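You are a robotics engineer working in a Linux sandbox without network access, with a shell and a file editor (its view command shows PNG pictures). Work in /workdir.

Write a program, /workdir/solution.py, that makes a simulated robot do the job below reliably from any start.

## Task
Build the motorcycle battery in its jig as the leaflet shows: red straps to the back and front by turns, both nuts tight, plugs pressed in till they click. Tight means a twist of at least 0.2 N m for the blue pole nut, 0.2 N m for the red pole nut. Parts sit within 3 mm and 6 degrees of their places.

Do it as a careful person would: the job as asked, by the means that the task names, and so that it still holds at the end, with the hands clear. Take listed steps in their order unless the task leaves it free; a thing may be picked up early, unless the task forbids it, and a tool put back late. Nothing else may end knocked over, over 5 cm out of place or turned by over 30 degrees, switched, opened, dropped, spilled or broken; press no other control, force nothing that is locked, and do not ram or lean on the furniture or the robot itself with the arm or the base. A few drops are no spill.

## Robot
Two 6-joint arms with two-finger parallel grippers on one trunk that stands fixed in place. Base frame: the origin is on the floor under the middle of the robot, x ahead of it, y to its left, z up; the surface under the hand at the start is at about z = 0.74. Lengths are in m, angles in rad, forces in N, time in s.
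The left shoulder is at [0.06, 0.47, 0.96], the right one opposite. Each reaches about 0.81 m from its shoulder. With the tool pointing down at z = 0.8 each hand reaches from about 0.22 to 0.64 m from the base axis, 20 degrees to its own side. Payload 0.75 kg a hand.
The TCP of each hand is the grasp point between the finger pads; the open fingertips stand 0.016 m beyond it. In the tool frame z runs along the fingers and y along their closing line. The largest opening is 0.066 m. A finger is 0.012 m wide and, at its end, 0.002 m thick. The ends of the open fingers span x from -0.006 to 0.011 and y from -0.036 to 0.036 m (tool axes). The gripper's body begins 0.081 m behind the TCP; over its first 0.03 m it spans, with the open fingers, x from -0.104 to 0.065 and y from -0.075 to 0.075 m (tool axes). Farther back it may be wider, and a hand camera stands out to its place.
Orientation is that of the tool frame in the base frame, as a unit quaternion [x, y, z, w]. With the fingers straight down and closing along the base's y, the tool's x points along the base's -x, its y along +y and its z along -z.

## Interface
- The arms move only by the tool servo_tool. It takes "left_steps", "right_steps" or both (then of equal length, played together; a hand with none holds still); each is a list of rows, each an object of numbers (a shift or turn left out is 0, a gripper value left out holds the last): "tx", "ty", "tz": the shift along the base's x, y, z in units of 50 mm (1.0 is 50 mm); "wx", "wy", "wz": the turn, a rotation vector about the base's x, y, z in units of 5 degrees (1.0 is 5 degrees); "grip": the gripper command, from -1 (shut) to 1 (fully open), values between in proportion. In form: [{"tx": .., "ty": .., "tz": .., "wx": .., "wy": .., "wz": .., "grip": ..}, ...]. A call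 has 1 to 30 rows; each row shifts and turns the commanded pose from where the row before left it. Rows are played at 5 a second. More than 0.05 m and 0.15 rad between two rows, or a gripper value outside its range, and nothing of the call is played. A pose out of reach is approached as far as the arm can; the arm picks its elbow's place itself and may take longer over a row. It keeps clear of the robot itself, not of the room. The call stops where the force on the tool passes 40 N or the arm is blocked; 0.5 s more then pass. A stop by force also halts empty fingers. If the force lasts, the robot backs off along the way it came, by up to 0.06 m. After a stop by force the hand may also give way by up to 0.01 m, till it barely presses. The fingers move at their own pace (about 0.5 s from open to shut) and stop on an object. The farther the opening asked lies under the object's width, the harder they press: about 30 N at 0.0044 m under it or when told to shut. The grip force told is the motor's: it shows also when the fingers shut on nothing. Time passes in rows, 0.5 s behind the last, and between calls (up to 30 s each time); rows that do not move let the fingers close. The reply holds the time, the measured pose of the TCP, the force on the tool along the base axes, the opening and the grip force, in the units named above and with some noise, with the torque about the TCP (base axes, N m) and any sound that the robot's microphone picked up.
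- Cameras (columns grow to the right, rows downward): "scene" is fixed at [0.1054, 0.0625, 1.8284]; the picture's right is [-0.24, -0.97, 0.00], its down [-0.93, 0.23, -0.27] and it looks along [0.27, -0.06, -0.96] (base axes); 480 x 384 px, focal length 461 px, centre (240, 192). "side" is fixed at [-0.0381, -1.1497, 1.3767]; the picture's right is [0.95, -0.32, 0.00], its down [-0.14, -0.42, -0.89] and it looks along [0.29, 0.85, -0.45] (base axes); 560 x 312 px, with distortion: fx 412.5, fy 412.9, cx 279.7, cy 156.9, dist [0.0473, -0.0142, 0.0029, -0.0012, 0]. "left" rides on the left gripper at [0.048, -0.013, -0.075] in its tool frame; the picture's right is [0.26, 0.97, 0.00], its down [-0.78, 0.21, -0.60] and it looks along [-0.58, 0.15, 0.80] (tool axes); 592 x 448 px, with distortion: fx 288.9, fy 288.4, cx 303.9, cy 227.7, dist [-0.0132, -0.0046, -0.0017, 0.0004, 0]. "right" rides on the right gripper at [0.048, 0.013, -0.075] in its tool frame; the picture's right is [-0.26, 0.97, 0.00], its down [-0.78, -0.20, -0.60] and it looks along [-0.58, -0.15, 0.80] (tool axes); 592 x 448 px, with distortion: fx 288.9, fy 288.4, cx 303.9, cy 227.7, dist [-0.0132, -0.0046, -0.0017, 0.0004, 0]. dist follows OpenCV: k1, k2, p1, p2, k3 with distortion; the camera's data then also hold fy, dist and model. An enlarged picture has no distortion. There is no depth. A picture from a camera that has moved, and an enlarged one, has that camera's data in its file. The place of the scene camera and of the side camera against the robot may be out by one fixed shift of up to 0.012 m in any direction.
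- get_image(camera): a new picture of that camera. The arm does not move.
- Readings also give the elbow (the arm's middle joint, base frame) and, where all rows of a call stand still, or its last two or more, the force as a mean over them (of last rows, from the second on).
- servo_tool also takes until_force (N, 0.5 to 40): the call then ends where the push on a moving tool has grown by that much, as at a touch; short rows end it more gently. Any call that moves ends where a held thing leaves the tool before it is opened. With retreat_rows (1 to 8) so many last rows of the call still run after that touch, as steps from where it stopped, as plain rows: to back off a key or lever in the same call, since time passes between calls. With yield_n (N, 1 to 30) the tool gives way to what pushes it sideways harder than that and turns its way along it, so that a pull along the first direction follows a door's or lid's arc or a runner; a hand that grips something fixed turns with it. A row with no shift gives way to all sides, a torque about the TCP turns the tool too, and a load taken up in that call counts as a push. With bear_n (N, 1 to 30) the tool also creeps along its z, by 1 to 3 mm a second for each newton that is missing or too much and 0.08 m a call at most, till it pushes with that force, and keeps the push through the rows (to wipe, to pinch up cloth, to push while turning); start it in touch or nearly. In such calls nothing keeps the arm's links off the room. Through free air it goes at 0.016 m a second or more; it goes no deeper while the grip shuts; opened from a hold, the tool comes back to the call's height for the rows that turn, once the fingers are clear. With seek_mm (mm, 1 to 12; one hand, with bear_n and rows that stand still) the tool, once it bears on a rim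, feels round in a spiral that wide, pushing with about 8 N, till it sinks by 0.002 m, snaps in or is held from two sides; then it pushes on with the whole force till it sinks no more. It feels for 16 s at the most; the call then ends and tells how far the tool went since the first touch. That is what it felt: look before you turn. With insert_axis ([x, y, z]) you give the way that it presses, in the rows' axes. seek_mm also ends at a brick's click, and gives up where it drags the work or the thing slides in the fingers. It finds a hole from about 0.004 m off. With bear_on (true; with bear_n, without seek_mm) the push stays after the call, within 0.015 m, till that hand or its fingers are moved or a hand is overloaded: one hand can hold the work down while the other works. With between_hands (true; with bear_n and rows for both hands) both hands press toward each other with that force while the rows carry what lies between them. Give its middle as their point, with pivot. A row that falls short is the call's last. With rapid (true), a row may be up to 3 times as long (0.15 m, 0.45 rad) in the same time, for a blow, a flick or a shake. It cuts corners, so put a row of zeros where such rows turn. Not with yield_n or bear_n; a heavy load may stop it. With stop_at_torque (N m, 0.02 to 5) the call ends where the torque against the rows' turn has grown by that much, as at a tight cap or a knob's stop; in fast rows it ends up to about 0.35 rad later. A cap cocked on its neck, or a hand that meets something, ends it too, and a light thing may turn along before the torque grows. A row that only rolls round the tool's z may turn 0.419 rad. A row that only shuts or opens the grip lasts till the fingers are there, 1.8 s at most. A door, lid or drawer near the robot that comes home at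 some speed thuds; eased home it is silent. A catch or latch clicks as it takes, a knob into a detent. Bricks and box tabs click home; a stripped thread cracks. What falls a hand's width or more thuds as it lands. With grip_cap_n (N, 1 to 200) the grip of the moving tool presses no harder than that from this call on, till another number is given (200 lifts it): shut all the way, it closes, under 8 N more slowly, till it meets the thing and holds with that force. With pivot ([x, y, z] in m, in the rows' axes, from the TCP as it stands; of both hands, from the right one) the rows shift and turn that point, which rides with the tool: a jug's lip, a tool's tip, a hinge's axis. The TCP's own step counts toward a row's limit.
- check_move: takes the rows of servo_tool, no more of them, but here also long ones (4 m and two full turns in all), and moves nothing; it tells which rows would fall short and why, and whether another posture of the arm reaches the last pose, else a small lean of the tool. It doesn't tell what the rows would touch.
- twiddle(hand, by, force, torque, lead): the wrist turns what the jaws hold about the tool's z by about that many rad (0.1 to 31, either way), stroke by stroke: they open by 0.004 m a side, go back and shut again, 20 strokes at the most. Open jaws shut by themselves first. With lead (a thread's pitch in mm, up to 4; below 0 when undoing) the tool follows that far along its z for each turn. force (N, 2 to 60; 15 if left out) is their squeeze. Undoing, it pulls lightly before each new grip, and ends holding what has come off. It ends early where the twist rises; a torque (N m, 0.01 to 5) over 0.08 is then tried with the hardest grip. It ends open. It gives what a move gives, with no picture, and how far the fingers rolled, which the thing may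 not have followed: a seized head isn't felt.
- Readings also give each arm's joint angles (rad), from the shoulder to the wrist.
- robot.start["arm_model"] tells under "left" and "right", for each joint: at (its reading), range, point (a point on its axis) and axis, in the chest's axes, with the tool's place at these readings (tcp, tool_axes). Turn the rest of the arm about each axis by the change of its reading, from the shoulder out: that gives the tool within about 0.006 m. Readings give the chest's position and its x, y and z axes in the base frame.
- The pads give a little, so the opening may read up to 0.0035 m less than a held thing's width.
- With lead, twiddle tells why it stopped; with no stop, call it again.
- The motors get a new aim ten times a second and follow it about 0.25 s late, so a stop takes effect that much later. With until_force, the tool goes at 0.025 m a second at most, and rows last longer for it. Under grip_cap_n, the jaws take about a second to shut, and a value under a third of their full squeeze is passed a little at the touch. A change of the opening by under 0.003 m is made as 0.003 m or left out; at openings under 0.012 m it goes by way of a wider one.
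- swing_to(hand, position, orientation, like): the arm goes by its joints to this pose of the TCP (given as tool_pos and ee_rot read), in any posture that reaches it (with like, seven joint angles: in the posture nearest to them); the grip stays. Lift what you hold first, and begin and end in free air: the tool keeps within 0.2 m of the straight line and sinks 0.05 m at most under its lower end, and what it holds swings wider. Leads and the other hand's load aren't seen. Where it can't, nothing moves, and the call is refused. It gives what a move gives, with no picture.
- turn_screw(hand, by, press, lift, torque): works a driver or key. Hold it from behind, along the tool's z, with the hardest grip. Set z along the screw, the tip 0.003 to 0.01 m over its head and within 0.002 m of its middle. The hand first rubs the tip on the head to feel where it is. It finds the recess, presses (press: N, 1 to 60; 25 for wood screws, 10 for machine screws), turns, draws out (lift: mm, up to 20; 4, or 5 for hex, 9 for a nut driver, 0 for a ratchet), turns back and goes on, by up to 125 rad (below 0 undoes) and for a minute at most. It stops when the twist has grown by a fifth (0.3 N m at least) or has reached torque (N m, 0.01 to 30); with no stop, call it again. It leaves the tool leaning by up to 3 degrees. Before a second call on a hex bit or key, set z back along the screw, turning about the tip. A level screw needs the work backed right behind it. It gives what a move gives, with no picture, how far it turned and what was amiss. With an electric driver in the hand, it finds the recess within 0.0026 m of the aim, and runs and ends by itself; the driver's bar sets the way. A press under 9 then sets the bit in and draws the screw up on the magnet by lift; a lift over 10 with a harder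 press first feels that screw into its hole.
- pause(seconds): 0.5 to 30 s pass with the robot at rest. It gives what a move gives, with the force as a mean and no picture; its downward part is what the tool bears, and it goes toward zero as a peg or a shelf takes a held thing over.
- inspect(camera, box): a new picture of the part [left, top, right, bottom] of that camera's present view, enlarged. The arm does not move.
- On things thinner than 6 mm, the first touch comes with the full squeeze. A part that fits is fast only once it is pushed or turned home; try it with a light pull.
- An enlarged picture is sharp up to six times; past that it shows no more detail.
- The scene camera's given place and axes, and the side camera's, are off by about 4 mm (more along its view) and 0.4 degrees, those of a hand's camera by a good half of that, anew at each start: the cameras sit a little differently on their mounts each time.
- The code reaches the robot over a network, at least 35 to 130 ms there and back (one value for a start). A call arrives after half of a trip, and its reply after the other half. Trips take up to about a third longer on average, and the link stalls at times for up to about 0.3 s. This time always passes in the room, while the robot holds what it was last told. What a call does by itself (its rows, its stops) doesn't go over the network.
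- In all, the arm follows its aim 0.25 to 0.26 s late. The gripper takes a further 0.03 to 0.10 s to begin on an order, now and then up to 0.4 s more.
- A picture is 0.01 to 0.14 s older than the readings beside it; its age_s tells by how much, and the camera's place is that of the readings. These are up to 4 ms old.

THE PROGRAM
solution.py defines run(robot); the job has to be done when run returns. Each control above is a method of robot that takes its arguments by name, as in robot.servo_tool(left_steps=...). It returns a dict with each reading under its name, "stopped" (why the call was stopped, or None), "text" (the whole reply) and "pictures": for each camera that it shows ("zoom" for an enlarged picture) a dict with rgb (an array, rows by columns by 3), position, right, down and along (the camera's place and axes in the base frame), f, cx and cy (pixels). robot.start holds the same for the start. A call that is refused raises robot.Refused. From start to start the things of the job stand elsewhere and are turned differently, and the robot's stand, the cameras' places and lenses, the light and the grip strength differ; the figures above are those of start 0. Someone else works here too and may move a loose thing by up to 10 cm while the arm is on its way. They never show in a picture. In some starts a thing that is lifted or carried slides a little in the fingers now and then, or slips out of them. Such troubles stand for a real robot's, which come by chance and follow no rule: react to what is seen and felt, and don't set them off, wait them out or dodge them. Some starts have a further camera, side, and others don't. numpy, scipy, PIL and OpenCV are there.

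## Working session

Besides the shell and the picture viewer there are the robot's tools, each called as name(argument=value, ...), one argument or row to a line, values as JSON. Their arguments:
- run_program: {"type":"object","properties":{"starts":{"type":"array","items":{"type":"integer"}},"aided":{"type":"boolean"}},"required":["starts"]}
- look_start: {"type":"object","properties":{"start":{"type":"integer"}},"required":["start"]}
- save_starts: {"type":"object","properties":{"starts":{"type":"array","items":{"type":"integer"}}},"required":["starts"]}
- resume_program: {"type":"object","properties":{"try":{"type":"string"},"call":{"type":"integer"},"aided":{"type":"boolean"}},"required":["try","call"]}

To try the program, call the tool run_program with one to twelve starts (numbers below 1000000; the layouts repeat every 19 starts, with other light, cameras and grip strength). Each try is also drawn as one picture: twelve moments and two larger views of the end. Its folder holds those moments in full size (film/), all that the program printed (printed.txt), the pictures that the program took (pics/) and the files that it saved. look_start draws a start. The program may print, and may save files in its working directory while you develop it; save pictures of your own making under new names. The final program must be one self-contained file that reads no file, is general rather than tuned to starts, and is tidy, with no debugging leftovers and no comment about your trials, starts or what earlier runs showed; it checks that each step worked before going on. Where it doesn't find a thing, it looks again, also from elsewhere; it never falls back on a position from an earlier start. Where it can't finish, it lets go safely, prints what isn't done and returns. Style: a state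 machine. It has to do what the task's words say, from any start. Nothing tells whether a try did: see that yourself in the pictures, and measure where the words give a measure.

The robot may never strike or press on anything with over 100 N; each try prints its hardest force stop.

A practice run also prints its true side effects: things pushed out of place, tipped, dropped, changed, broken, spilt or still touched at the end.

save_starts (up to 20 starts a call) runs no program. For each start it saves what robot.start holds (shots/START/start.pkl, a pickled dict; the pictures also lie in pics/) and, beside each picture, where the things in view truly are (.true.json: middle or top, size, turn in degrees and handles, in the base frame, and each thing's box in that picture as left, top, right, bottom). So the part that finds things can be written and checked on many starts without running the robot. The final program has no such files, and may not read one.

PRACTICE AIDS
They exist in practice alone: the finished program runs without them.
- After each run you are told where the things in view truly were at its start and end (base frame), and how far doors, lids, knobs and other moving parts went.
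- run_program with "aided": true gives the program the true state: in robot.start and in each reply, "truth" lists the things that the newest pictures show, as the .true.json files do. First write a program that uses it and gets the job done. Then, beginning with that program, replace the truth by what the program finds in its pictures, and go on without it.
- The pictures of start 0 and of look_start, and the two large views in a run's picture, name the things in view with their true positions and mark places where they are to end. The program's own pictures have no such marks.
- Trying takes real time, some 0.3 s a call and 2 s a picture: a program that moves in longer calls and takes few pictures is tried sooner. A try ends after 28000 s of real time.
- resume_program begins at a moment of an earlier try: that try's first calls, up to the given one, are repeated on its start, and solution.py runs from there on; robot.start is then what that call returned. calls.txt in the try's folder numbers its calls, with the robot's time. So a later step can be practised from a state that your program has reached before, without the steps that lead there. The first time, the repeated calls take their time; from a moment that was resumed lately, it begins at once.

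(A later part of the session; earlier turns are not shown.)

```bash
cd /workdir; cat src/s7_skills.py
```

```text
# ---------------------------------------------------------------- handling parts

def allow(level, height, tilt=1.0, turn=1.0):
    return np.array([level * MM, level * MM, height * MM, tilt * DEG, tilt * DEG, turn * DEG])


class Hand(Arm):
    """An arm with what it holds."""

    def __init__(self, robot, name):
        super().__init__(robot, name)
        self.part, self.hold = None, None       # hold: the part's pose in the tool's axes
        self.parked = False

    def foot(self):
        return FINGERTIP if self.part is None else self.hold[:3, 3]

    def held_pose(self):
        return self.tool() @ self.hold

    def load(self):
        """Points all over the hand and what it holds, in the tool's axes."""
        return np.r_[HAND_CLOUD, apply(self.hold, self.part.kind.cloud)]

    def offset(self, tool):
        """Where the fingertips, or the foot of what they hold, are against where they would be at a pose."""
        return apply(self.tool(), self.foot()) - apply(tool, self.foot())

    # Moving

    def upright_path(self, tool, start, end, step=0.025):
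        heights = np.linspace(start, end, int(abs(end - start) / step) + 2)[1:]
        return [self.joints_for(hover(self, tool, h, self.foot())) for h in heights]

    def lift(self, height, step=0.008):
        self.play(self.upright_path(self.tool(), 0, height, step))

    def rise(self):
        height = TRAVEL - apply(self.tool(), self.foot())[2]
        if height > 0.005:
            self.lift(height, 0.025)

    def travel(self, tool):
        self.parked = False
        self.rise()
        self.sweep(tool, self.foot())

    def approach(self, table, tool, height):
        """Goes to a height above a pose: with a load by a low way if there is one, or else over the top of everything."""
        route = self.part and low_route(self, table, hover(self, tool, height, self.foot()))
        if route:
            self.play([self.joints_for(pose) for pose in route + route[-1:] * 2])
            top = apply(route[-1], self.foot())[2] - apply(tool, self.foot())[2]
        else:
            top = max(height, TRAVEL - apply(tool, self.foot())[2])
            self.travel(hover(self, tool, top, self.foot()))
        if top > height + MM and np.linalg.norm(self.offset(raised(tool, top))) < 0.03:
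            path = self.upright_path(tool, top, height)
            self.play(path + path[-1:] * 2)
        if np.linalg.norm(self.offset(raised(tool, height))) > 0.02:
            raise Blocked

    def draw_out(self, table):
        """Takes a group from between its neighbours toward the robot, if that way is free."""
        relief, load = Relief(table.obstacles(self.part), 9 * MM), self.load()
        tools = [moved(self.tool(), -d * table.case[:3, 0]) for d in np.arange(1, 8) * 0.015]
        if all(relief.headroom(apply(tool, load)).min() > 6 * MM and self.strain(tool) < 1 and trunk_gap(self, tool) > 0.008
               for tool in tools):
            self.play([self.joints_for(tool) for tool in tools])

    def park(self, aside=0.42):
        if self.parked != aside:
            self.travel(frame((0.25, -aside * self.side, 1.03), hand_axes(0, 0)))
            self.parked = aside

    def lower(self, tool, end, force, step=2.5 * MM, enough=-np.inf):
        """Goes down toward a height above a pose till it is low enough or held back; gives the height it got to.

        The joints' friction can stop a move too, so a stop only counts if the next try gets no farther.
        """
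        height = self.offset(tool)[2]
        for attempt in range(5):
            arrived = self.play(self.upright_path(tool, height, end, step), touching=True, until_force=force + attempt)
            before, height = height, self.offset(tool)[2]
            if arrived or height < enough or attempt and before - height < 0.4 * MM:
                break
        return height

    # Looking

    def view_of(self, table, shape, pose, spare, but=()):
        view = look(self, around(shape, pose, spare))
        view.blockers += table.blockers([self.part, *but])
        if self.part:
            view.blockers.append((self.part.kind.shape, self.held_pose(), 0.5 * MM))
        return view

    def register(self, table, shape, pose):
        """The shift and turn by which the case, or its cover, shows off its pose from here."""
        view = self.view_of(table, shape, pose, 0, [shape])
        fit = view.search(shape, [pose], seen_from(self, pose) + spread(2 * MM, 0.4 * DEG), 6 * MM)
        return fit.pose @ inverse(pose) if fit.score > 0.35 else np.eye(4)

    def post_shift(self, table, top):
        """How far a post, which has some play, stands off the pose of its top."""
        view = self.view_of(table, POST, top, 6 * MM, [part for part in table.parts if part.fitted])
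        fit = view.search(POST, [top], spread(np.array([1.2, 1.2, 0.3]) * MM, 0.1 * DEG), 2 * MM)
        return (fit.pose - top)[:3, 3] * (fit.score > 0.4)

    def inspect_hold(self):
        """Measures how the part sits in the fingers, in which it may have slid and turned."""
        kind, pose, tool = self.part.kind, self.held_pose(), self.tool()
        if self.opening < kind.width - 7 * MM:
            raise Lost
        covariance = carried(inverse(self.hold) @ frame(FINGERTIP),
                             spread(np.array([2, 0.5, 2]) * MM, np.array([1, 6, 1.5]) * DEG))
        best = None
        for pitch, reach in ((6, 4 * MM), (60, 10 * MM)):
            poses = [tool @ turned_about(FINGERTIP, rot_y(a * DEG)) @ self.hold
                     for a in sorted(range(-pitch, pitch + 1, 6), key=abs)]
            view = look(self, np.concatenate([around(kind.shape, guess, reach) for guess in poses]))
            fit = view.search(kind.shape, poses, covariance, reach)
            best = fit if best is None or fit.score > best.score + 0.1 else best
            if best.score > 0.45:
                break
        if best.score > 0.35:
            self.hold = inverse(tool) @ best.pose

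    # Taking and leaving

    def reach_down(self, tool):
        """Brings the open fingers around a part; tells whether they got there."""
        for height in (0.02, 0.012):
            self.go(raised(tool, height), 0.008)
            self.align(raised(tool, height), allow(1.8, 4, 2, 2), FINGERTIP, 2)
        for _ in range(2):
            if self.lower(tool, 0, 6, 3 * MM, 1.5 * MM) < 1.5 * MM:
                break
        if np.linalg.norm(self.offset(tool)[:2]) > 2 * MM:
            self.align(raised(tool, self.offset(tool)[2]), allow(2, 2, 2, 2), FINGERTIP, 2)
        return np.linalg.norm(self.offset(tool)[:2]) < 5 * MM and self.offset(tool)[2] < 4.5 * MM

    def close_on(self, part, grasp, squeeze):
        """Shuts the fingers, which centre the part, and tells whether they have it."""
        kind = part.kind
        self.grip(0, grip_cap_n=squeeze)
        if not kind.width - 7 * MM < self.opening < kind.width + 3 * MM:
            return False
        slip = untwist(frame(-FINGERTIP) @ inverse(self.tool()) @ part.pose @ grasp @ frame(FINGERTIP))
        self.part, part.supplied = part, False
        self.hold = frame(FINGERTIP) @ twist(slip * (1, 0, 1, 0, 1, 0)) @ frame(-FINGERTIP) @ inverse(grasp)
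        return True

    def swing_up(self, grasp):
        """Raises a lightly held group over its foot, so that it swings upright between the fingers."""
        pose, tool = self.held_pose(), self.tool()
        spoke = apply(tool, FINGERTIP) - pose[:3, 3]
        swing = rotvec(Rotation.align_vectors([UP], [spoke])[0].as_matrix())
        path = [moved(tool, rot(t * swing) @ spoke - spoke + t * (TABLE - pose[2, 3]) * UP * (pose[2, 3] < TABLE + 0.012))
                for t in np.linspace(0.1, 1, 12)]
        self.play([self.joints_for(pose) for pose in path], touching=True)
        self.lift(0.012, 4 * MM)
        self.grip(0, grip_cap_n=self.part.kind.squeeze)
        self.hold = inverse(grasp)
        self.inspect_hold()

    def release(self):
        part, self.part = self.part, None
        part.pose = self.held_pose()
        self.grip(part.kind.width + 6 * MM)
        self.lift(0.035)

    # Fitting

    def tap(self, target, step, inside):
        """Lowers the part over a target till it is held back or inside; gives where its foot got to."""
        tool = target @ inverse(self.hold)
        above = raised(tool, step.entry + 5 * MM)
        self.go(above, 5 * MM)
        self.align(above, allow(0.6 * step.catch / MM, 2.5, 1.2, 6 if step.kind.round else 0.8), self.foot(), 4)
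        self.lower(tool, step.entry - step.depth - 8 * MM, 5, 1.5 * MM, inside)
        return self.offset(tool)

    def enter(self, target, step):
        """Taps where the way in most likely is, till the part goes in. Each miss rules a place out.

        A nut only sinks a little, which is told against a tap on the rim of its post.
        """
        places = np.array(list(itertools.product(np.arange(-6, 6.1, 0.5), repeat=2))) * MM
        ray = unit((target - self.camera())[:2, 3])
        belief = np.exp(-((places @ ray / (1.7 * MM)) ** 2 + (places @ (ray[1], -ray[0]) / MM) ** 2) / 2)

        def takes(place):
            return np.exp(-(np.linalg.norm(places - place, axis=-1) / step.catch) ** 4)

        inside = step.entry - step.depth
        if step.kind in NUTS:
            rim = self.tap(moved(target, 4 * MM * unit(self.tool()[:3, 1] * (1, 1, 0))), step, inside)[2]
            inside = np.clip(rim - step.entry, -1.5 * MM, 1.5 * MM) + step.entry - 1.5 * MM
        for attempt in range(6):
            if attempt or step.kind in NUTS:
                self.lift(5 * MM, 3 * MM)
                self.inspect_hold()
            aim = places[np.argmax(takes(places[:, None]) @ belief)]
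            reached = self.tap(moved(target, (*aim, 0)), step, inside)
            if reached[2] < inside:
                return True
            belief *= 1 - 0.9 * takes(aim + reached[:2])
        return False

    def push_home(self, target):
        """Lowers a part that has gone in till it sits; gives its height over the target."""
        tool = target @ inverse(self.hold)
        for _ in range(2):
            tool = moved(tool, self.offset(tool) * (0.5, 0.5, 0))
            height = self.lower(tool, -5 * MM, 6, 4 * MM if self.offset(tool)[2] > 0.03 else 1.5 * MM, 2 * MM)
            if height < 2.5 * MM:
                break
        return height

    def push_till_click(self, tool):
        for force in (13, 20, 27):
            if not self.clicked:
                self.play(self.upright_path(tool, self.offset(tool)[2], -(4 + 0.7 * force) * MM, 1.5 * MM),
                          touching=True, until_force=force)
        self.play([self.q])

    def press(self, point):
        """Presses down on a point with the shut fingertips till there is a click."""
        R = self.tool()[:3, :3]
        corner = FINGERTIP - (5 * MM * np.sign(R[2, 0]) if abs(R[2, 0]) > 0.15 else 0, 0, 0)
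        tool = frame(point - R @ corner, R)
        self.grip(0, grip_cap_n=15)
        self.go(raised(tool, 0.008), 0.008)
        self.align(raised(tool, 0.008), allow(1.5, 3, 3, 5), FINGERTIP, 3)
        self.push_till_click(tool)
        self.lift(0.03)

    def screw_on(self, nut, lean, first, last, height):
        """Turns a nut that stands so high over its seat, stroke by stroke; tells whether it got tight."""
        seat = raised(nut.pose, -height)

        def grasp(turn, rise):
            return raised(seat, rise) @ nut.kind.grasp(turn, 0, lean)

        def arc(start, end, rise, sink=0.0):
            count = int(abs(end - start) / 0.135) + 1
            return [self.joints_for(grasp(start + (end - start) * k / count, rise - sink * k / count))
                    for k in range(1, count + 1)]

        def turn_now(near):
            return near + difference(self.tool(), grasp(near, 0))[5]

        turn, turned = first, 0.0
        while turned < 2 * np.pi * (height / PITCH + 4):
            rise = max(height - turned / (2 * np.pi) * PITCH, 0)
            self.play(arc(turn, first, rise))
            self.align(grasp(first, rise), allow(1.2, 2, 2, 5), nut.kind.pad, 2)
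            self.grip(0, grip_cap_n=30)
            if self.opening < nut.kind.width - 4 * MM:
                return False
            before = self.q[5]
            free = self.play(arc(first, last, rise, (first - last) / (2 * np.pi) * PITCH), True, stop_at_torque=0.2)
            turn = last if free else turn_now(first - min(abs(self.q[5] - before), first - last))
            turned += first - turn
            while not free and turn > last:
                self.servo([{'wz': -0.6}, {}, {}], pivot=(seat - self.tool())[:3, 3].tolist())
                turn -= 0.6 * 5 * DEG
                if self.torque @ self.tool()[:3, 2] / self.tool()[2, 2] > TIGHT:
                    self.grip(nut.kind.width + 9 * MM)
                    return True
            self.grip(nut.kind.width + 9 * MM)
        return False
```

```bash
cd /workdir; cat src/s8_job.py; cat dev/w.py dev/x31.py dev/build.sh dev/ed.py dev/show.sh dev/fs.py
```

```text
# ---------------------------------------------------------------- the job

class State(enum.Enum):
    FIND_FIXTURES = enum.auto()
    CALIBRATE = enum.auto()
    SURVEY = enum.auto()
    CHOOSE = enum.auto()
    PICK = enum.auto()
    SET_DOWN = enum.auto()
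    FIT = enum.auto()
    CHECK = enum.auto()
    TIGHTEN = enum.auto()
    LOST = enum.auto()
    BLOCKED = enum.auto()
    FINISH = enum.auto()
    END = enum.auto()


class Job:
    """Each state is the method of its name, which gives the next state."""

    SETBACKS = 8            # allowed for any one step

    def __init__(self, robot):
        self.hands = [Hand(robot, 'left'), Hand(robot, 'right')]
        self.scene = SceneCamera(robot)
        self.random = np.random.default_rng(0)
        self.steps = leaflet_steps(1)       # those still to do
        self.table = None
        self.last_seen = None               # where to begin looking for what is missing
        self.move = None
        self.target = None                  # the present step's seat, as the working hand sees it
        self.felt_home = False
        self.setbacks = 0

    def setback(self, what, state):
        print(f'{self.steps[0].name}: {what}')
        self.setbacks += 1
        return state

    def missing(self):
        return (Counter(step.kind for step in self.steps)
                - Counter(part.kind for part in self.table.parts if not part.fitted))

    def forget(self, part):
        self.last_seen = part.pose[:3, 3]
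        self.table.parts.remove(part)

    def make_way_for(self, hand):
        for other in self.hands:
            if other is not hand:
                other.park()

    def goal(self, part):
        step = self.steps[0]
        return Stance(self.table, part, self.table.case @ step.seat, step.entry + 5 * MM, 6 * MM)

    def seen_seat(self, hand):
        """The shift and turn by which the battery shows off its known place from where a hand is."""
        if self.steps[0].kind in GROUPS + (COVER,):
            return hand.register(self.table, CASE, self.table.case)
        return hand.register(self.table, COVER.shape, self.table.case @ COVER_SEAT)

    def step_done(self):
        self.move.part.pose, self.move.part.fitted = self.table.case @ self.steps.pop(0).seat, True
        self.setbacks = 0
        return State.CHOOSE

    # States

    def find_fixtures(self):
        case = leaflet = Fit(None, 0.0, -np.inf, None)
        for sides in ((0.42, 0.42), (0.14, 0.42), (0.42, 0.14), (0.6, 0.6), (0.14, 0.14)):
            for hand, aside in zip(self.hands, sides):
                hand.park(aside)
            case = max(case, find_case(self.scene), key=lambda fit: fit.score)
            if case.score > 0.35:
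                leaflet = max(leaflet, find_leaflet(self.scene, case.pose), key=lambda fit: fit.evidence)
            if case.score > 0.55 and leaflet.evidence > 25:
                break
        if case.score < 0.35 or leaflet.evidence < 10:
            print('The case or the leaflet was not found.')
            return State.FINISH
        self.table, self.last_seen = Table(case.pose, leaflet.pose), case.pose[:3, 3] - (0.03, 0, 0)
        self.steps = leaflet_steps(-1 if case.pose[1, 3] > 0 else 1)
        return State.CALIBRATE

    def calibrate(self):
        for hand in self.hands:
            self.make_way_for(hand)
            lenses = []
            for tool in itertools.islice(calibration_poses(hand, self.table.case, self.random), 16):
                hand.travel(tool)
                sight_case(hand, self.table.case)
                if sum(score > 0.6 for score, _ in lenses) < 3:
                    lenses.append(find_fingers(hand))
                if len(hand.sightings) == 9:
                    break
            if len(hand.sightings) < 5:
                print(f'The {hand.name} hand does not find the case.')
                return State.FINISH
            best = [lens for _, lens in sorted(lenses, key=lambda pair: -pair[0])[:3]]
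            hand.lens = best[0] @ twist(np.median([untwist(inverse(best[0]) @ lens) for lens in best], axis=0))
        return State.SURVEY

    def survey(self):
        poses = survey_poses(self.hands, self.table, self.last_seen, self.random)
        for count, (hand, tool) in enumerate(itertools.islice(poses, 14)):
            self.make_way_for(hand)
            hand.travel(tool)
            if hand.opening < MAX_OPENING - 3 * MM:
                hand.grip(MAX_OPENING)
            scan(hand, self.table, self.missing, 0.01 * count)
            if self.missing() and count % 7 == 6:
                scan(self.scene, self.table, self.missing, 0.01 * count)
            if not self.missing():
                break
        if self.table.pockets is None:
            self.table.place_holders()
        return State.CHOOSE

    def choose(self):
        if not self.steps or self.setbacks > self.SETBACKS:
            return State.FINISH
        parts = [part for part in self.table.parts if part.kind is self.steps[0].kind and not part.fitted]
        if parts and parts[0].on_thread:
            return State.TIGHTEN
        if not parts:
            for part in [part for part in self.table.parts if part.kind.colour == self.steps[0].kind.colour and not part.fitted]:
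                self.forget(part)
            self.setbacks += 2
            return self.setback('no such part is in sight', State.SURVEY)
        self.move = plan(self.table, self.hands, parts, self.goal(parts[0]))
        if self.move.arm is None:
            for part in parts:
                self.forget(part)
            self.setbacks += 2
            return self.setback('no way to move the part', State.SURVEY)
        return State.PICK

    def pick(self):
        hand, part, reach = self.move.arm, self.move.part, self.move.reach
        self.make_way_for(hand)
        hand.rise()
        hand.grip(part.kind.width + 12 * MM)
        hand.approach(self.table, part.pose @ reach, 0.04)
        view = hand.view_of(self.table, part.shape, part.pose, 0.012, [part])
        fit = refind(view, part, 0.012)
        if fit.score < 0.75 * part.kind.sure:
            self.forget(part)
            return self.setback('the part is not where it was', State.SURVEY)
        part.pose = fit.pose
        if part.kind in GROUPS and (kind := sort_of_group(view, part)) is not part.kind:
            part.kind = kind
            return self.setback('this is another sort of group', State.CHOOSE)
        if Stance(self.table, part, part.pose).effort(hand, part.pose @ reach, 0.15) == np.inf:
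            return self.setback('the part needs another hold', State.CHOOSE)
        in_rack = part.supplied and part.kind.holder is RACK
        swings = part.kind in GROUPS and tilt_of(part.pose) > 20 * DEG
        if not (hand.reach_down(part.pose @ reach) and hand.close_on(
                part, reach if part.kind in GROUPS else self.move.grasp, 6 if swings else part.kind.squeeze)):
            hand.grip(part.kind.width + 12 * MM)
            hand.lift(0.04)
            part.failures.append((hand, self.move.lean))
            return self.setback('the fingers missed the part', State.CHOOSE)
        if swings:
            hand.swing_up(self.move.grasp)
        hand.lift(0.042 if in_rack else 0.028)
        if in_rack:
            hand.draw_out(self.table)
        return State.FIT if self.move.last else State.SET_DOWN

    def set_down(self):
        """Stands the held part on the table: at the planned spot, or else wherever that is easiest."""
        hand, part = self.move.arm, self.move.part
        spot = None if self.move.last else Stance(self.table, part, self.move.target)
        if spot:
            hand.approach(self.table, spot.pose @ inverse(hand.hold), 0.04)
        hand.inspect_hold()
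        if spot is None or spot.effort(hand, spot.pose @ inverse(hand.hold), 0.2) == np.inf:
            spot = min((spot for rest in part.kind.rests for spot in self.table.free_spots(part, rest)),
                       key=lambda spot: spot.effort(hand, spot.pose @ inverse(hand.hold), 0.2) + 5 * tilt_of(spot.pose))
            hand.approach(self.table, spot.pose @ inverse(hand.hold), 0.04)
        tool = spot.pose @ inverse(hand.hold)
        hand.go(raised(tool, 0.01), 0.006)
        hand.align(raised(tool, 0.01), allow(3, 3, 1, 5), hand.foot(), 3)
        hand.lower(tool, -8 * MM, 4, 1.5 * MM, 0.5 * MM)
        hand.release()
        part.pose = moved(spot.pose, (part.pose - spot.pose)[:3, 3] * (1, 1, 0))
        return State.CHOOSE

    def fit(self):
        step, hand, part = self.steps[0], self.move.arm, self.move.part
        self.target, self.felt_home, hand.clicked = self.move.target, False, False

        def in_reach():
            return self.goal(part).effort(hand, self.move.target @ inverse(hand.hold), 0.25) < np.inf

        for attempt in range(3):
            if attempt:
                hand.lift(0.025)
            elif in_reach():
                hand.approach(self.table, self.move.target @ inverse(hand.hold), step.entry + 0.028)
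            hand.inspect_hold()
            if not in_reach():
                return self.setback('the part has slid too far in the fingers', State.SET_DOWN)
            shown = self.seen_seat(hand)
            self.target = shown @ self.move.target
            if step.kind in NUTS + (SEAL, BUSH):
                self.target = moved(self.target, hand.post_shift(self.table, raised(self.target, step.entry)))
            if hand.enter(self.target, step):
                break
        else:
            hand.lift(0.025)
            part.failures.append((hand, self.move.lean))
            return self.setback('the part does not go in', State.SET_DOWN)
        if step.kind is PLUG:
            hand.push_till_click(self.target @ inverse(hand.hold))
            self.felt_home = hand.clicked
        elif step.kind not in NUTS:
            self.felt_home = hand.push_home(self.target) < 3.5 * MM
        hand.release()
        if step.kind is PLUG and not hand.clicked:
            hand.press(apply(part.pose, 24 * MM * UP))
            hand.grip(0.04)
        return State.CHECK

    def check(self):
        """Looks whether the part sits at its seat, or a nut on the start of its thread."""
        step, hand, part = self.steps[0], self.move.arm, self.move.part
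        view = hand.view_of(self.table, part.shape, part.pose, 0.012, [part] + [
            other for other in self.table.parts if other.kind in GROUPS and step.kind not in GROUPS])
        released = max((part.pose - self.target)[2, 3], 0)
        poses = [raised(self.target, h) for h in np.arange(0, released + 4 * MM, 4 * MM)]
        fit = view.search(part.shape, poses, resting(part.kind, self.target, 1.2, 3, 2, 1.5), 3 * MM)
        height = (fit.pose - self.target)[2, 3]
        if fit.score < 0.3 and not self.felt_home:
            self.forget(part)
            return self.setback('the part is not at its seat', State.SURVEY)
        part.pose = raised(self.table.case @ step.seat, height)
        if step.kind in NUTS:
            part.on_thread = True
            return State.TIGHTEN
        if hand.clicked if step.kind is PLUG else self.felt_home or height < 2.5 * MM:
            return self.step_done()
        return self.setback('the part is not home', State.CHOOSE)

    def tighten(self):
        step, nut = self.steps[0], self.move.part
        stroke = best_stroke(self.table, self.hands, nut)
        if stroke is None:
            print('No hand can turn the nut.')
            return State.FINISH
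        hand, lean, first, last = stroke
        self.make_way_for(hand)
        hand.rise()
        hand.grip(nut.kind.width + 9 * MM)
        hand.approach(self.table, nut.pose @ nut.kind.grasp(first, 0, lean), 0.035)
        seat = self.seen_seat(hand) @ self.table.case @ step.seat

        def find_nut():
            view = hand.view_of(self.table, nut.shape, raised(seat, 5 * MM), 0.01, self.table.parts)
            return view.search(nut.shape, [raised(seat, h * MM) for h in (8, 4, 0)],
                               resting(nut.kind, seat, 1.2, 2, 1.5, 1), 3 * MM)

        fit = find_nut()
        if fit.score < 0.3:
            self.forget(nut)
            return self.setback('the nut is not on its post', State.SURVEY)
        height = (fit.pose - seat)[2, 3]
        nut.pose = frame(fit.pose[:3, 3], nut.pose[:3, :3])
        tight = hand.reach_down(nut.pose @ nut.kind.grasp(first, 0, lean)) and hand.screw_on(nut, lean, first, last, height)
        hand.grip(nut.kind.width + 9 * MM)
        hand.lift(0.035)
        seat = self.seen_seat(hand) @ self.table.case @ step.seat
        height = (find_nut().pose - seat)[2, 3]
        nut.pose = raised(self.table.case @ step.seat, height)
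        if tight and height < 3.5 * MM:
            return self.step_done()
        nut.on_thread = height < 6 * MM or self.setbacks % 2 == 0
        return self.setback('the nut is not tight', State.CHOOSE)

    def lost(self):
        """The fingers may have caught the part elsewhere, so they open before the hand moves."""
        hand, part = self.move.arm, self.move.part
        if hand.part is None:
            hand.grip(part.kind.width + 9 * MM)
            return self.setback('the fingers slipped off', State.CHOOSE)
        hand.release()
        if self.move.last and np.linalg.norm((part.pose - self.move.target)[:2, 3]) < 0.02:
            return self.setback('the part slipped from the fingers over its seat', State.CHECK)
        self.forget(part)
        return self.setback('the part slipped from the fingers', State.SURVEY)

    def blocked(self):
        hand, part = self.move.arm, self.move.part
        part.failures.append((hand, self.move.lean))
        self.move = self.move._replace(last=True)
        if hand.part and self.setbacks > self.SETBACKS + 2:
            hand.lower(hand.tool(), TABLE - hand.held_pose()[2, 3], 5)
            hand.release()
        return self.setback('the hand did not get there', State.SET_DOWN if hand.part else State.CHOOSE)

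    def finish(self):
        for hand in sorted(self.hands, key=lambda hand: bool(hand.parked)):
            hand.park()
        print('Not done: ' + ', '.join(step.name for step in self.steps) if self.steps else 'The battery is built.')
        return State.END


def run(robot):
    job, state = Job(robot), State.FIND_FIXTURES
    while state is not State.END:
        try:
            state = getattr(job, state.name.lower())()
        except Lost:
            state = State.LOST
        except Blocked:
            state = State.BLOCKED

# ---- dev only
import resource, pickle, time, sys, re, glob, traceback
np.set_printoptions(precision=4, suppress=True, linewidth=200)
REC=[]; NPIC=[0]; LOG=[None]; JOB=[None]
def note(*a):
    if LOG[0]: LOG[0].f.write('# '+' '.join(map(str,a))+'\n'); LOG[0].f.flush()
def mmdeg(d): return np.r_[np.round(d[:3]*1000,1),np.round(d[3:]/DEG,1)]
def draw(view,shape,pose):
    im=np.uint8(view.image*255); rows=shape.rows[view.showing(shape,pose)]
    for p in view.pixels(apply(pose,rows[:,:3])): cv2.circle(im,tuple(np.int32(np.round(p*16))),14,(255,0,255),-1,cv2.LINE_AA,4)
    return im
def short(t):
    for a,b in(('the force on the tool changed by as much as was asked','force'),("; the commanded pose now lies on the row's line, as far along as the tool got",''),(r' \((left|right) hand\)',''),('; the commanded pose is now the measured one','')): t=re.sub(a,b,t)
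    return t[:400]
class Logged:
    def __init__(s,robot): s.r=robot; s.start=robot.start; s.Refused=robot.Refused; s.f=open('log.txt','w'); s.n=0; s.last=None; LOG[0]=s
    def __getattr__(s,name):
        def call(**k):
            s.n+=1
            rep=getattr(s.r,name)(**k)
            if 'truth' in rep and rep.get('pictures'): s.last=rep['truth']
            h='left' if 'left_steps' in k or k.get('hand')=='left' else 'right'
            kk=' '.join('%s=%s'%(a[:7],b) for a,b in k.items() if not a.endswith('_steps') and a!='pivot')
            if h+'_steps' in k:
                rows=k[h+'_steps']; tot=[sum(r.get(a,0) for r in rows)*m for a,m in zip(('tx','ty','tz','wx','wy','wz'),(50,50,50,5,5,5))]
                kk+=' g%.2f'%rows[0]['grip'] if 'grip' in rows[0] else ' %dx%s'%(len(rows),np.round(tot,1).tolist())
                extra=short(' '.join(l for l in rep['text'].split('\n') if not l.startswith(('left_','right_','time_s','chest')) and 'joints allow' not in l))
                s.f.write('%d %.0f %s %s | %s F%s T%s o%.1f | %s | q%s\n'%(s.n,rep['time_s'],h[0],kk,np.round(np.array(rep[h+'_tool_pos'])*1000,1).tolist(),rep[h+'_contact_force'],rep[h+'_torque'][2],rep[h+'_opening']*1000,extra,rep[h+'_joint angles']))
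                if 'thud' in extra or 'crack' in extra or 'out of reach' in extra or 'blocked' in extra or '40' in extra: print('  !',s.n,extra[:150])
            s.f.flush()
            return rep
        return call
NAMES={MINUS:'minus end group',PLAIN:'small plate group',PLUS:'plus end group',COVER:'small battery cover',SEAL:'post seal',BUSH:'terminal bush',BLUE_NUT:'blue pole nut',RED_NUT:'red pole nut',PLUG:'filler plug'}
def true_of(kind,pose):
    T=[t for t in LOG[0].last or [] if t['name']==NAMES[kind]]; m=apply(pose,kind.middle)
    if not T: return ''
    t=min(T,key=lambda t:np.linalg.norm(t['centre']-m)); return 'true %s tilt %s off %s'%(t['centre'],t['tilt'],np.round((m-t['centre'])*1000))
_search=View.search
def _logged_search(view,shape,poses,covariance,*a,**k):
    fit=_search(view,shape,poses,covariance,*a,**k)
    f=sys._getframe(1); who=f.f_code.co_name
    while who in('<genexpr>','refind'): f=f.f_back; who=f.f_code.co_name
    if who=='explanations' or who in('sight_case','find_fingers') and fit.score>0.5: 
        if who!='explanations': note(who,'%.2f'%fit.score,mmdeg(difference(fit.pose,poses[0])))
        return fit
    kind=([q for q in KINDS if shape in(q.shape,q.supplied)]+[None])[0]
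    NPIC[0]+=1; t='%03d %s %s %.2f %d'%(NPIC[0],who,kind.name if kind else '',fit.score,max(fit.evidence,-99))
    note(t,mmdeg(difference(fit.pose,poses[0])),true_of(kind,fit.pose) if kind else '')
    im=draw(view,shape,fit.pose); cv2.putText(im,t,(4,18),0,0.7,(0,0,0),4); cv2.putText(im,t,(4,18),0,0.7,(255,255,0),2)
    cv2.imwrite('f%03d.jpg'%NPIC[0],im[...,::-1],[1,80])
    if not hasattr(view,'jpg'): view.jpg=cv2.imencode('.jpg',np.uint8(view.image*255+.5),[1,97,cv2.IMWRITE_JPEG_SAMPLING_FACTOR,cv2.IMWRITE_JPEG_SAMPLING_FACTOR_444])[1]
    hand=JOB[0].move.arm if JOB[0] and JOB[0].move and JOB[0].move.arm else None
    REC.append(dict(tag=t,jpg=view.jpg,focal=view.focal,centre=view.centre,camera=view.camera,tool=hand and hand.tool(),opening=hand and hand.opening,expected=poses[0],covariance=covariance,pose=fit.pose))
    return fit
View.search=_logged_search
def _wrap(cls,name,show):
    old=getattr(cls,name)
    def new(self,*a,**k):
        r=old(self,*a,**k); note(name,show(self,r,*a)); return r
    setattr(cls,name,new)
_wrap(Hand,'tap',lambda s,r,t,st,i:'%s aim %s entry %.1f'%(np.round(r*1000,1),np.round((t-JOB[0].target)[:2,3]*1000,1),st.entry*1000))
_wrap(Hand,'push_home',lambda s,r,*a:'%.1f %s'%(r*1000,s.clicked))
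_wrap(Hand,'push_till_click',lambda s,r,t:'%.1f %s'%(s.offset(t)[2]*1000,s.clicked))
_wrap(Hand,'reach_down',lambda s,r,t:'%s %s'%(r,np.round(s.offset(t)*1000,1)))
_wrap(Hand,'screw_on',lambda s,r,n,l,a,b,h:'%s lean %d %.1f..%.1f h %.1f'%(r,l/DEG,a,b,h*1000))
class Saver(pickle.Pickler):
    def persistent_id(s,o): return 'robot' if isinstance(o,Logged) else o.name if isinstance(o,Kind) else None
    def reducer_override(s,o):
        if isinstance(o,type) and o.__module__ not in sys.modules or isinstance(o,type) and globals().get(o.__name__) is o and o.__name__ in('Job','Hand','SceneCamera','Table','Part','Step','Move','State'): return eval,('0#'+o.__name__,)
        return NotImplemented
class Loader(pickle.Unpickler):
    def persistent_load(s,i): return LOG[0] if i=='robot' else [k for k in KINDS if k.name==i][0]
    def find_class(s,m,n): return (lambda t:globals()[t[2:]]) if n=='eval' else super().find_class(m,n)
def checkpoint(job,state):
    r=LOG[0]; start=dict(r.start,pictures={h:dict(p,rgb=np.broadcast_to(np.uint8(0),p['rgb'].shape).shape) for h,p in r.start['pictures'].items()})
    with open('ck%04d.pkl'%r.n,'wb') as f: Saver(f).dump((r.n,start,job,state.name))
def restore(path):
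    n,start,job,name=Loader(open(path,'rb')).load()
    for p in start['pictures'].values(): p['rgb']=np.zeros(p['rgb'],np.uint8)
    if LOG[0]: LOG[0].n=n; LOG[0].start=start
    return job,State[name],start
RESUME=None; STOP=None
def run(robot):
    robot=Logged(robot); t0=time.time(); counts=Counter()
    job,state=restore(RESUME)[:2] if RESUME else (Job(robot),State.FIND_FIXTURES); JOB[0]=job
    try:
        while state is not State.END:
            if state in(State.CHOOSE,State.SURVEY,State.TIGHTEN,State.FIT,State.CALIBRATE): checkpoint(job,state)
            if STOP and STOP(job,state): break
            note('==',robot.n,state.name,job.steps[0].name if job.steps else '','%.0fs cpu %.0f %dMB'%(time.time()-t0,time.process_time(),resource.getrusage(0).ru_maxrss/1024)); was=state; counts[state.name]+=1
            try: state=getattr(job,state.name.lower())()
            except (Lost,Blocked) as e: note('raised',repr(e)); state=State.LOST if isinstance(e,Lost) else State.BLOCKED
            if was is State.CHOOSE and state is State.PICK: m=job.move; note('move',m.arm.name,'lean %d cost %.1f'%(m.lean/DEG,m.cost),m.last,m.part.pose[:3,3],m.target[:3,3])
            if was is State.CALIBRATE:
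                for a in job.hands: note(a.name,len(a.sightings),'rms',np.round(np.std([difference(c,a.camera(q)) for q,c,_ in a.sightings],0)*1000,2),np.round(a.lens[:3,3]*1000,1))
            if was is State.SURVEY: note('missing',{k.name:n for k,n in job.missing().items()})
    finally:
        pickle.dump(dict(rec=REC),open('data.pkl','wb')); print(dict(counts),'%.0f s'%(time.time()-t0))
_setback=Job.setback
def _logged_setback(s,what,state): note('SETBACK',what); print(LOG[0].n,end=' '); return _setback(s,what,state)
Job.setback=_logged_setback
INJECT=None; DICE=np.random.default_rng()
_close_on=Hand.close_on; _servo=Hand.servo
def _inj_close(s,part,*a):
    ok=_close_on(s,part,*a); s.budget=INJECT(JOB[0],part) if ok and INJECT else None
    return ok
def _inj_servo(s,rows,**k):
    if s.part is not None and getattr(s,'budget',None) is not None:
        for i,r in enumerate(rows):
            s.budget-=0.05*np.linalg.norm([r.get(a,0) for a in('tx','ty','tz')])
            if s.budget<0:
                s.budget=None; rows=[dict(r) for r in rows[:i+2]]; rows[i]['grip']=min(1,2*(s.opening+0.005)/MAX_OPENING-1)
                _servo(s,rows,**k); _servo(s,[{'grip':-1}]); s.lag=np.zeros(6)
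                note('DROP',s.part.kind.name,np.round(s.held_pose()[:3,3]-JOB[0].table.case[:3,3],3)); print('drop',np.round(s.held_pose()[:3,3]-JOB[0].table.case[:3,3],3),end=' '); raise Lost
    return _servo(s,rows,**k)
Hand.close_on=_inj_close; Hand.servo=_inj_servo
_lost=Job.lost
def _logged_lost(job):
    hand,part=job.move.arm,job.move.part; r=_lost(job); p=part.pose[:3,3]
    v=look(job.scene,p*(1,1,0)+np.array([(-.16,-.16,.74),(.16,.16,.74),(-.16,.16,.74),(.16,-.16,.74)])); NPIC[0]+=1
    cv2.imwrite('f%03d.jpg'%NPIC[0],np.uint8(v.image*255)[...,::-1]); T=[t for t in LOG[0].last or [] if t['name']==NAMES[part.kind]]
    T=sorted(T,key=lambda t:(t['tilt']<3,np.linalg.norm((t['centre']-p)[:2])))[:1]
    text='lost f%d '%NPIC[0]+' '.join('%s tilt %s'%(np.round(t['centre']-job.table.case[:3,3],3),t['tilt']) for t in T); note(text); print(text,end=' ')
    return r
Job.lost=_logged_lost

def INJECT(job,part):
    if getattr(job.steps[0],'name',0) in DONE: return None
    DONE.add(job.steps[0].name); return DICE.uniform(0.06,0.45)
DONE=set(); Job.SETBACKS=4
STOP=lambda job,state: job.steps and job.steps[0].kind is COVER
_missing=Job.missing
Job.missing=lambda s: Counter({k:n for k,n in _missing(s).items() if k in GROUPS or s.table.pockets is None})
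_choose=Job.choose
def choose(job):
    if job.setbacks>job.SETBACKS: print('SKIP'); job.steps.pop(0); job.setbacks=0; return State.CHOOSE
    return _choose(job)
Job.choose=choose
_survey_poses=survey_poses
survey_poses=lambda arms,table,*a: itertools.islice(_survey_poses(arms,table,*a),14 if table.pockets is None else 4)
#!/bin/bash
cd /workdir; cat src/s[0-9]*.py > solution.py; for f in "$@"; do cat dev/$f >> solution.py; done; python3 -m py_compile solution.py && wc -l solution.py
def sub(f,a,b,n=1):
    p='/workdir/src/'+[x for x in __import__('os').listdir('/workdir/src') if x.startswith(f)][0]; t=open(p).read()
    assert t.count(a)>=1,(f,a)
    assert n==0 or t.count(a)==n,(f,a,t.count(a))
    open(p,'w').write(t.replace(a,b))
def between(f,a,b,new):
    p='/workdir/src/'+[x for x in __import__('os').listdir('/workdir/src') if x.startswith(f)][0]; t=open(p).read()
    assert t.count(a)==1,(f,a,t.count(a)); i=t.index(a); j=t.index(b,i+len(a)) if b else len(t)
    open(p,'w').write(t[:i]+new+t[j:])
show () 
{ 
    awk -v a=$2 -v b=$3 '$1+0>=a && $1+0<=b && $1!="#"' runs/$1/log.txt | sed 's/| q\[.*//; s/, /,/g' | cut -c1-200
}
notes () 
{ 
    grep '^#' runs/$1/log.txt | grep -v ' scan \|sight_case\|find_fingers' | awk -v a=$2 -v b=$3 '$2=="=="{on=($3>=a && $3<=b)} on' | sed 's/  */ /g; s/^# //' | cut -c1-150
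}
import sys,cv2,numpy as np
# fs.py cols scale run:idx,idx run:idx..
n=int(sys.argv[1]); k=float(sys.argv[2]); T=[]
for a in sys.argv[3:]:
    run,idx=a.split(':')
    for i in idx.split(','):
        rng=range(int(i.split('-')[0]),int(i.split('-')[-1])+1)
        for j in rng:
            im=cv2.imread('/workdir/runs/%s/f%03d.jpg'%(run,j))
            if im is not None: T.append(cv2.resize(im,(int(592*k),int(448*k)),interpolation=cv2.INTER_AREA))
while len(T)%n: T.append(T[0]*0)
cv2.imwrite('/workdir/pics/s.png',np.vstack([np.hstack(T[i:i+n]) for i in range(0,len(T),n)]))
```

```bash
cd /workdir; cat dev/lib.py dev/off.py dev/dry.py; ls runs | tail -8; ls runs/030_start3 | grep -v '^f[0-9]' | head -20; ls runs/030_start3/pics | wc -l; grep -h "lost f" runs/030_*/log.txt
```

```text
"""dev: loads the sources into this namespace"""
import glob,pickle,json,sys,time,os
for _f in sorted(glob.glob('/workdir/src/s[0-9]*.py')): exec(compile(open(_f).read(),_f,'exec'))
np.set_printoptions(precision=4,suppress=True,linewidth=200)
class Fake:
    def __init__(s,start): s.start=start
def start_of(n): return pickle.load(open(f'/workdir/shots/{n}/start.pkl','rb'))
def draw(view,shape,pose,im=None,colour=(255,0,255),k=1):
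    if im is None:
        im=np.uint8(view.image*255)
        if k!=1: im=cv2.resize(im,None,fx=k,fy=k,interpolation=cv2.INTER_CUBIC)
    rows=shape.rows[view.showing(shape,pose)]
    for p in view.pixels(apply(pose,rows[:,:3])): cv2.circle(im,tuple(np.int32(np.round(((p+.5)*k-.5)*16))),16,colour,-1,cv2.LINE_AA,4)
    return im
def sheet(tiles,n,path):
    H=max(t.shape[0] for t in tiles); W=max(t.shape[1] for t in tiles)
    tiles=[np.pad(t,((0,H-t.shape[0]),(0,W-t.shape[1]),(0,0))) for t in tiles]
    while len(tiles)%n: tiles.append(tiles[0]*0)
    cv2.imwrite(path,np.vstack([np.hstack(tiles[i:i+n]) for i in range(0,len(tiles),n)])[...,::-1])
def refine(build,p,free,items,reaches=(6,4,3,2,2),sig=0.003,quiet=False):
    "items: [view,pose,expected,covariance]; poses are updated in place"
    p=dict(p); p0=dict(p)
    for reach in reaches:
        sh=build(p); Hs=np.eye(len(free))/sig**2; gs=Hs@np.array([p0[k]-p[k] for k in free]); keep=[]; tot=[]
        alts=[build({**p,k:p[k]+1e-5}) for k in free]
        for it in items:
            v,T,T0,C=it[:4]; ok=v.showing(sh,T); E=sh.rows[ok]
            if len(E)<10: keep.append(None); continue
            u,n=v.normals(E,T); d,w=v.match(u,n,E[:,9].astype(int),reach); J=v.jacobian(E,T,n)
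            Jp=np.array([((a.rows[ok,:3]-E[:,:3])*J[:,:3]).sum(1)/1e-5 for a in alts]).T
            ww=0.3*w/(1+(d/(reach*0.6))**2)**2; P=np.linalg.inv(C)
            A=np.linalg.inv(J.T@(J*ww[:,None])+P); B=J.T@(Jp*ww[:,None]); a=J.T@(ww*d)-P@untwist(inverse(T0)@T)
            Hs+=Jp.T@(Jp*ww[:,None])-B.T@A@B; gs+=Jp.T@(ww*d)-B.T@A@a; keep.append((A,B,a)); tot.append(np.mean(w*np.exp(-d**2)))
        x=np.linalg.solve(Hs,gs)
        for k,dx in zip(free,x): p[k]+=dx
        for it,kk in zip(items,keep):
            if kk: it[1]=it[1]@twist(kk[0]@(kk[2]-kk[1]@x))
    if not quiet: print('score %.2f'%np.mean(tot),' '.join('%s=%.2f(%.2f)'%(k,p[k]*1000,s*1000) for k,s in zip(free,np.sqrt(np.diag(np.linalg.inv(Hs))))))
    return p
LAY={0:(.39,0),1:(.39,.1),2:(.39,.05),3:(.44,0),4:(.44,.15),5:(.39,0),6:(.39,.05),7:(.39,.1),8:(.54,.1),9:(.44,.05),10:(.39,.1),11:(.44,0),12:(.44,0),13:(.44,0),14:(.49,.1),15:(.39,-.1),16:(.49,0),17:(.44,.1),18:(.44,.05)}
def true_case(n): X,Y=LAY[n%19]; return frame((X+.02,.04+Y,TABLE))
def V(r):
    v=View.__new__(View); rgb=r['rgb'] if 'rgb' in r else cv2.imdecode(r['jpg'],1); v.image=rgb.astype(np.float32)/255; v.focal=r['focal']; v.centre=r['centre']; v.camera=r['camera']; v.size=np.array(rgb.shape[1::-1]); v.blockers=[]; v.known_slopes={}; return v
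exec(open('/workdir/dev/w.py').read().replace('# ---- dev only','exec(open("/workdir/dev/lib.py").read())'))
def load(path):
    job,state,start=restore('/workdir/runs/'+path+'.pkl')
    T=Table(job.table.case,job.table.leaflet)
    for p in job.table.parts: T.add(p)
    job.table=T
    for h in job.hands: h.robot=Fake(start)
    return job
"""offline: plans all moves for a layout from the true places, with ideal arms"""
exec(open('/workdir/dev/off.py').read())
INV={v:k for k,v in NAMES.items()}
def ideal(n):
    start=start_of(n); job=Job(Fake(start)); things={}
    for f in glob.glob(f'/workdir/shots/{n}/pics/*.true.json'):
        for t in json.load(open(f))['things']: things[(t['name'],tuple(t['centre']))]=t
    case=true_case(n); T=job.table=Table(case,moved(case,(0.3,0,0)))
    for t in things.values():
        k=INV.get(t['name'])
        if k is None or k is PLUG: continue
        P=frame(t['centre'],rot_z((t['yaw']+90)*DEG))@frame(-k.middle); T.parts.append(Part(k,P,k.holder is not None))
    X,Y=LAY[n%19]
    for x,y in itertools.product((-.096,-.06,-.024),(-.313,-.347)): T.parts.append(Part(PLUG,frame((X+x,Y+y,TABLE+.007)),True))
    T.place_holders(); job.steps=leaflet_steps(-1 if case[1,3]>0 else 1)
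    return job
def dry(job,quiet=False):
    T=job.table; out=[]
    while job.steps:
        t=time.time(); step=job.steps[0]
        parts=[p for p in T.parts if p.kind is step.kind and not p.fitted]
        if not parts: job.steps.pop(0); continue
        m=plan(T,job.hands,parts,job.goal(parts[0]))
        if m.arm is None: out.append(step.name[:5]+':NONE'); m=m._replace(part=parts[0],last=True)
        else:
            h=m.arm; sup=m.part.supplied; h.part,h.hold=m.part,inverse(m.grasp); h.q=h.joints_for(hover(h,m.part.pose@m.reach,0.042 if sup and m.part.kind in GROUPS else 0.028,h.foot())); d=''
            h.play=lambda path,*a,**k: setattr(h,'q',path[-1])
            if sup and m.part.kind in GROUPS: q=h.q; h.draw_out(T); d='' if h.q is not q else '!'
            r=low_route(h,T,hover(h,m.target@m.grasp,step.entry+0.028 if m.last else 0.04,h.foot()))
            if r:
                F=np.array([apply(x,h.foot()) for x in r]); ds=np.linalg.norm(np.diff(F,axis=0),axis=1); hi=ds[F[1:,2]>TABLE+0.075].sum()
            out.append('%s:%s%d/%.1f%s%s%s'%(step.name[:5].strip(),h.name[0],m.lean/DEG,m.cost,'' if m.last else '>',d,'(%d/%d)'%(hi*100,ds.sum()*100) if r else '(HIGH)')); h.part=None
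        m.part.supplied=False
        if m.last:
            job.move=m; job.step_done()
            if step.kind in NUTS: s=best_stroke(T,job.hands,m.part); out.append('[%s]'%(s and '%s%d,%d'%(s[0].name[0],s[1]/DEG,(s[2]-s[3])/DEG)))
        else: m.part.pose=m.target
    return ' '.join(out)
if __name__=='__main__':
    for n in map(int,sys.argv[1:]): t=time.time(); print(n,LAY[n],dry(ideal(n)),'%.0fs'%(time.time()-t),flush=True)
029_start19
029_start2
029_start20
029_start8
030_start0
030_start1
030_start3
030_start9
calls.txt
ck0005.pkl
ck0057.pkl
ck0152.pkl
ck0162.pkl
ck0167.pkl
ck0172.pkl
ck0181.pkl
ck0190.pkl
ck0201.pkl
ck0206.pkl
ck0211.pkl
ck0222.pkl
ck0232.pkl
ck0242.pkl
ck0247.pkl
ck0261.pkl
ck0272.pkl
ck0276.pkl
ck0288.pkl
400
# lost f344 [-0.148  0.253  0.033] tilt 90
# lost f661 [-0.172  0.183  0.033] tilt 90
# lost f729 [-0.099  0.031  0.013] tilt 90
# lost f901 [0.026 0.319 0.065] tilt 86
# lost f410 [-0.158  0.259  0.033] tilt 90
# lost f659 [-0.076  0.107  0.054] tilt 0
# lost f737 [-0.132  0.223  0.054] tilt 0
# lost f815 [-0.115  0.086  0.009] tilt 90
# lost f889 [-0.173  0.159  0.009] tilt 90
# lost f352 [-0.144  0.25   0.07 ] tilt 0
# lost f368 [-0.162  0.183  0.054] tilt 0
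# lost f382 [-0.191  0.031  0.033] tilt 90
# lost f399 [-0.191  0.031  0.033] tilt 90
# lost f449 [-0.118  0.087  0.009] tilt 90
# lost f606 [-0.137  0.267  0.07 ] tilt 0
# lost f268 [-0.123  0.198  0.07 ] tilt 0
# lost f284 [-0.154  0.15   0.054] tilt 0
# lost f304 [-0.157  0.29   0.033] tilt 90
# lost f368 [-0.158  0.246  0.009] tilt 90
# lost f416 [0.111 0.181 0.033] tilt 90
# lost f491 [-0.132  0.283  0.07 ] tilt 0
```

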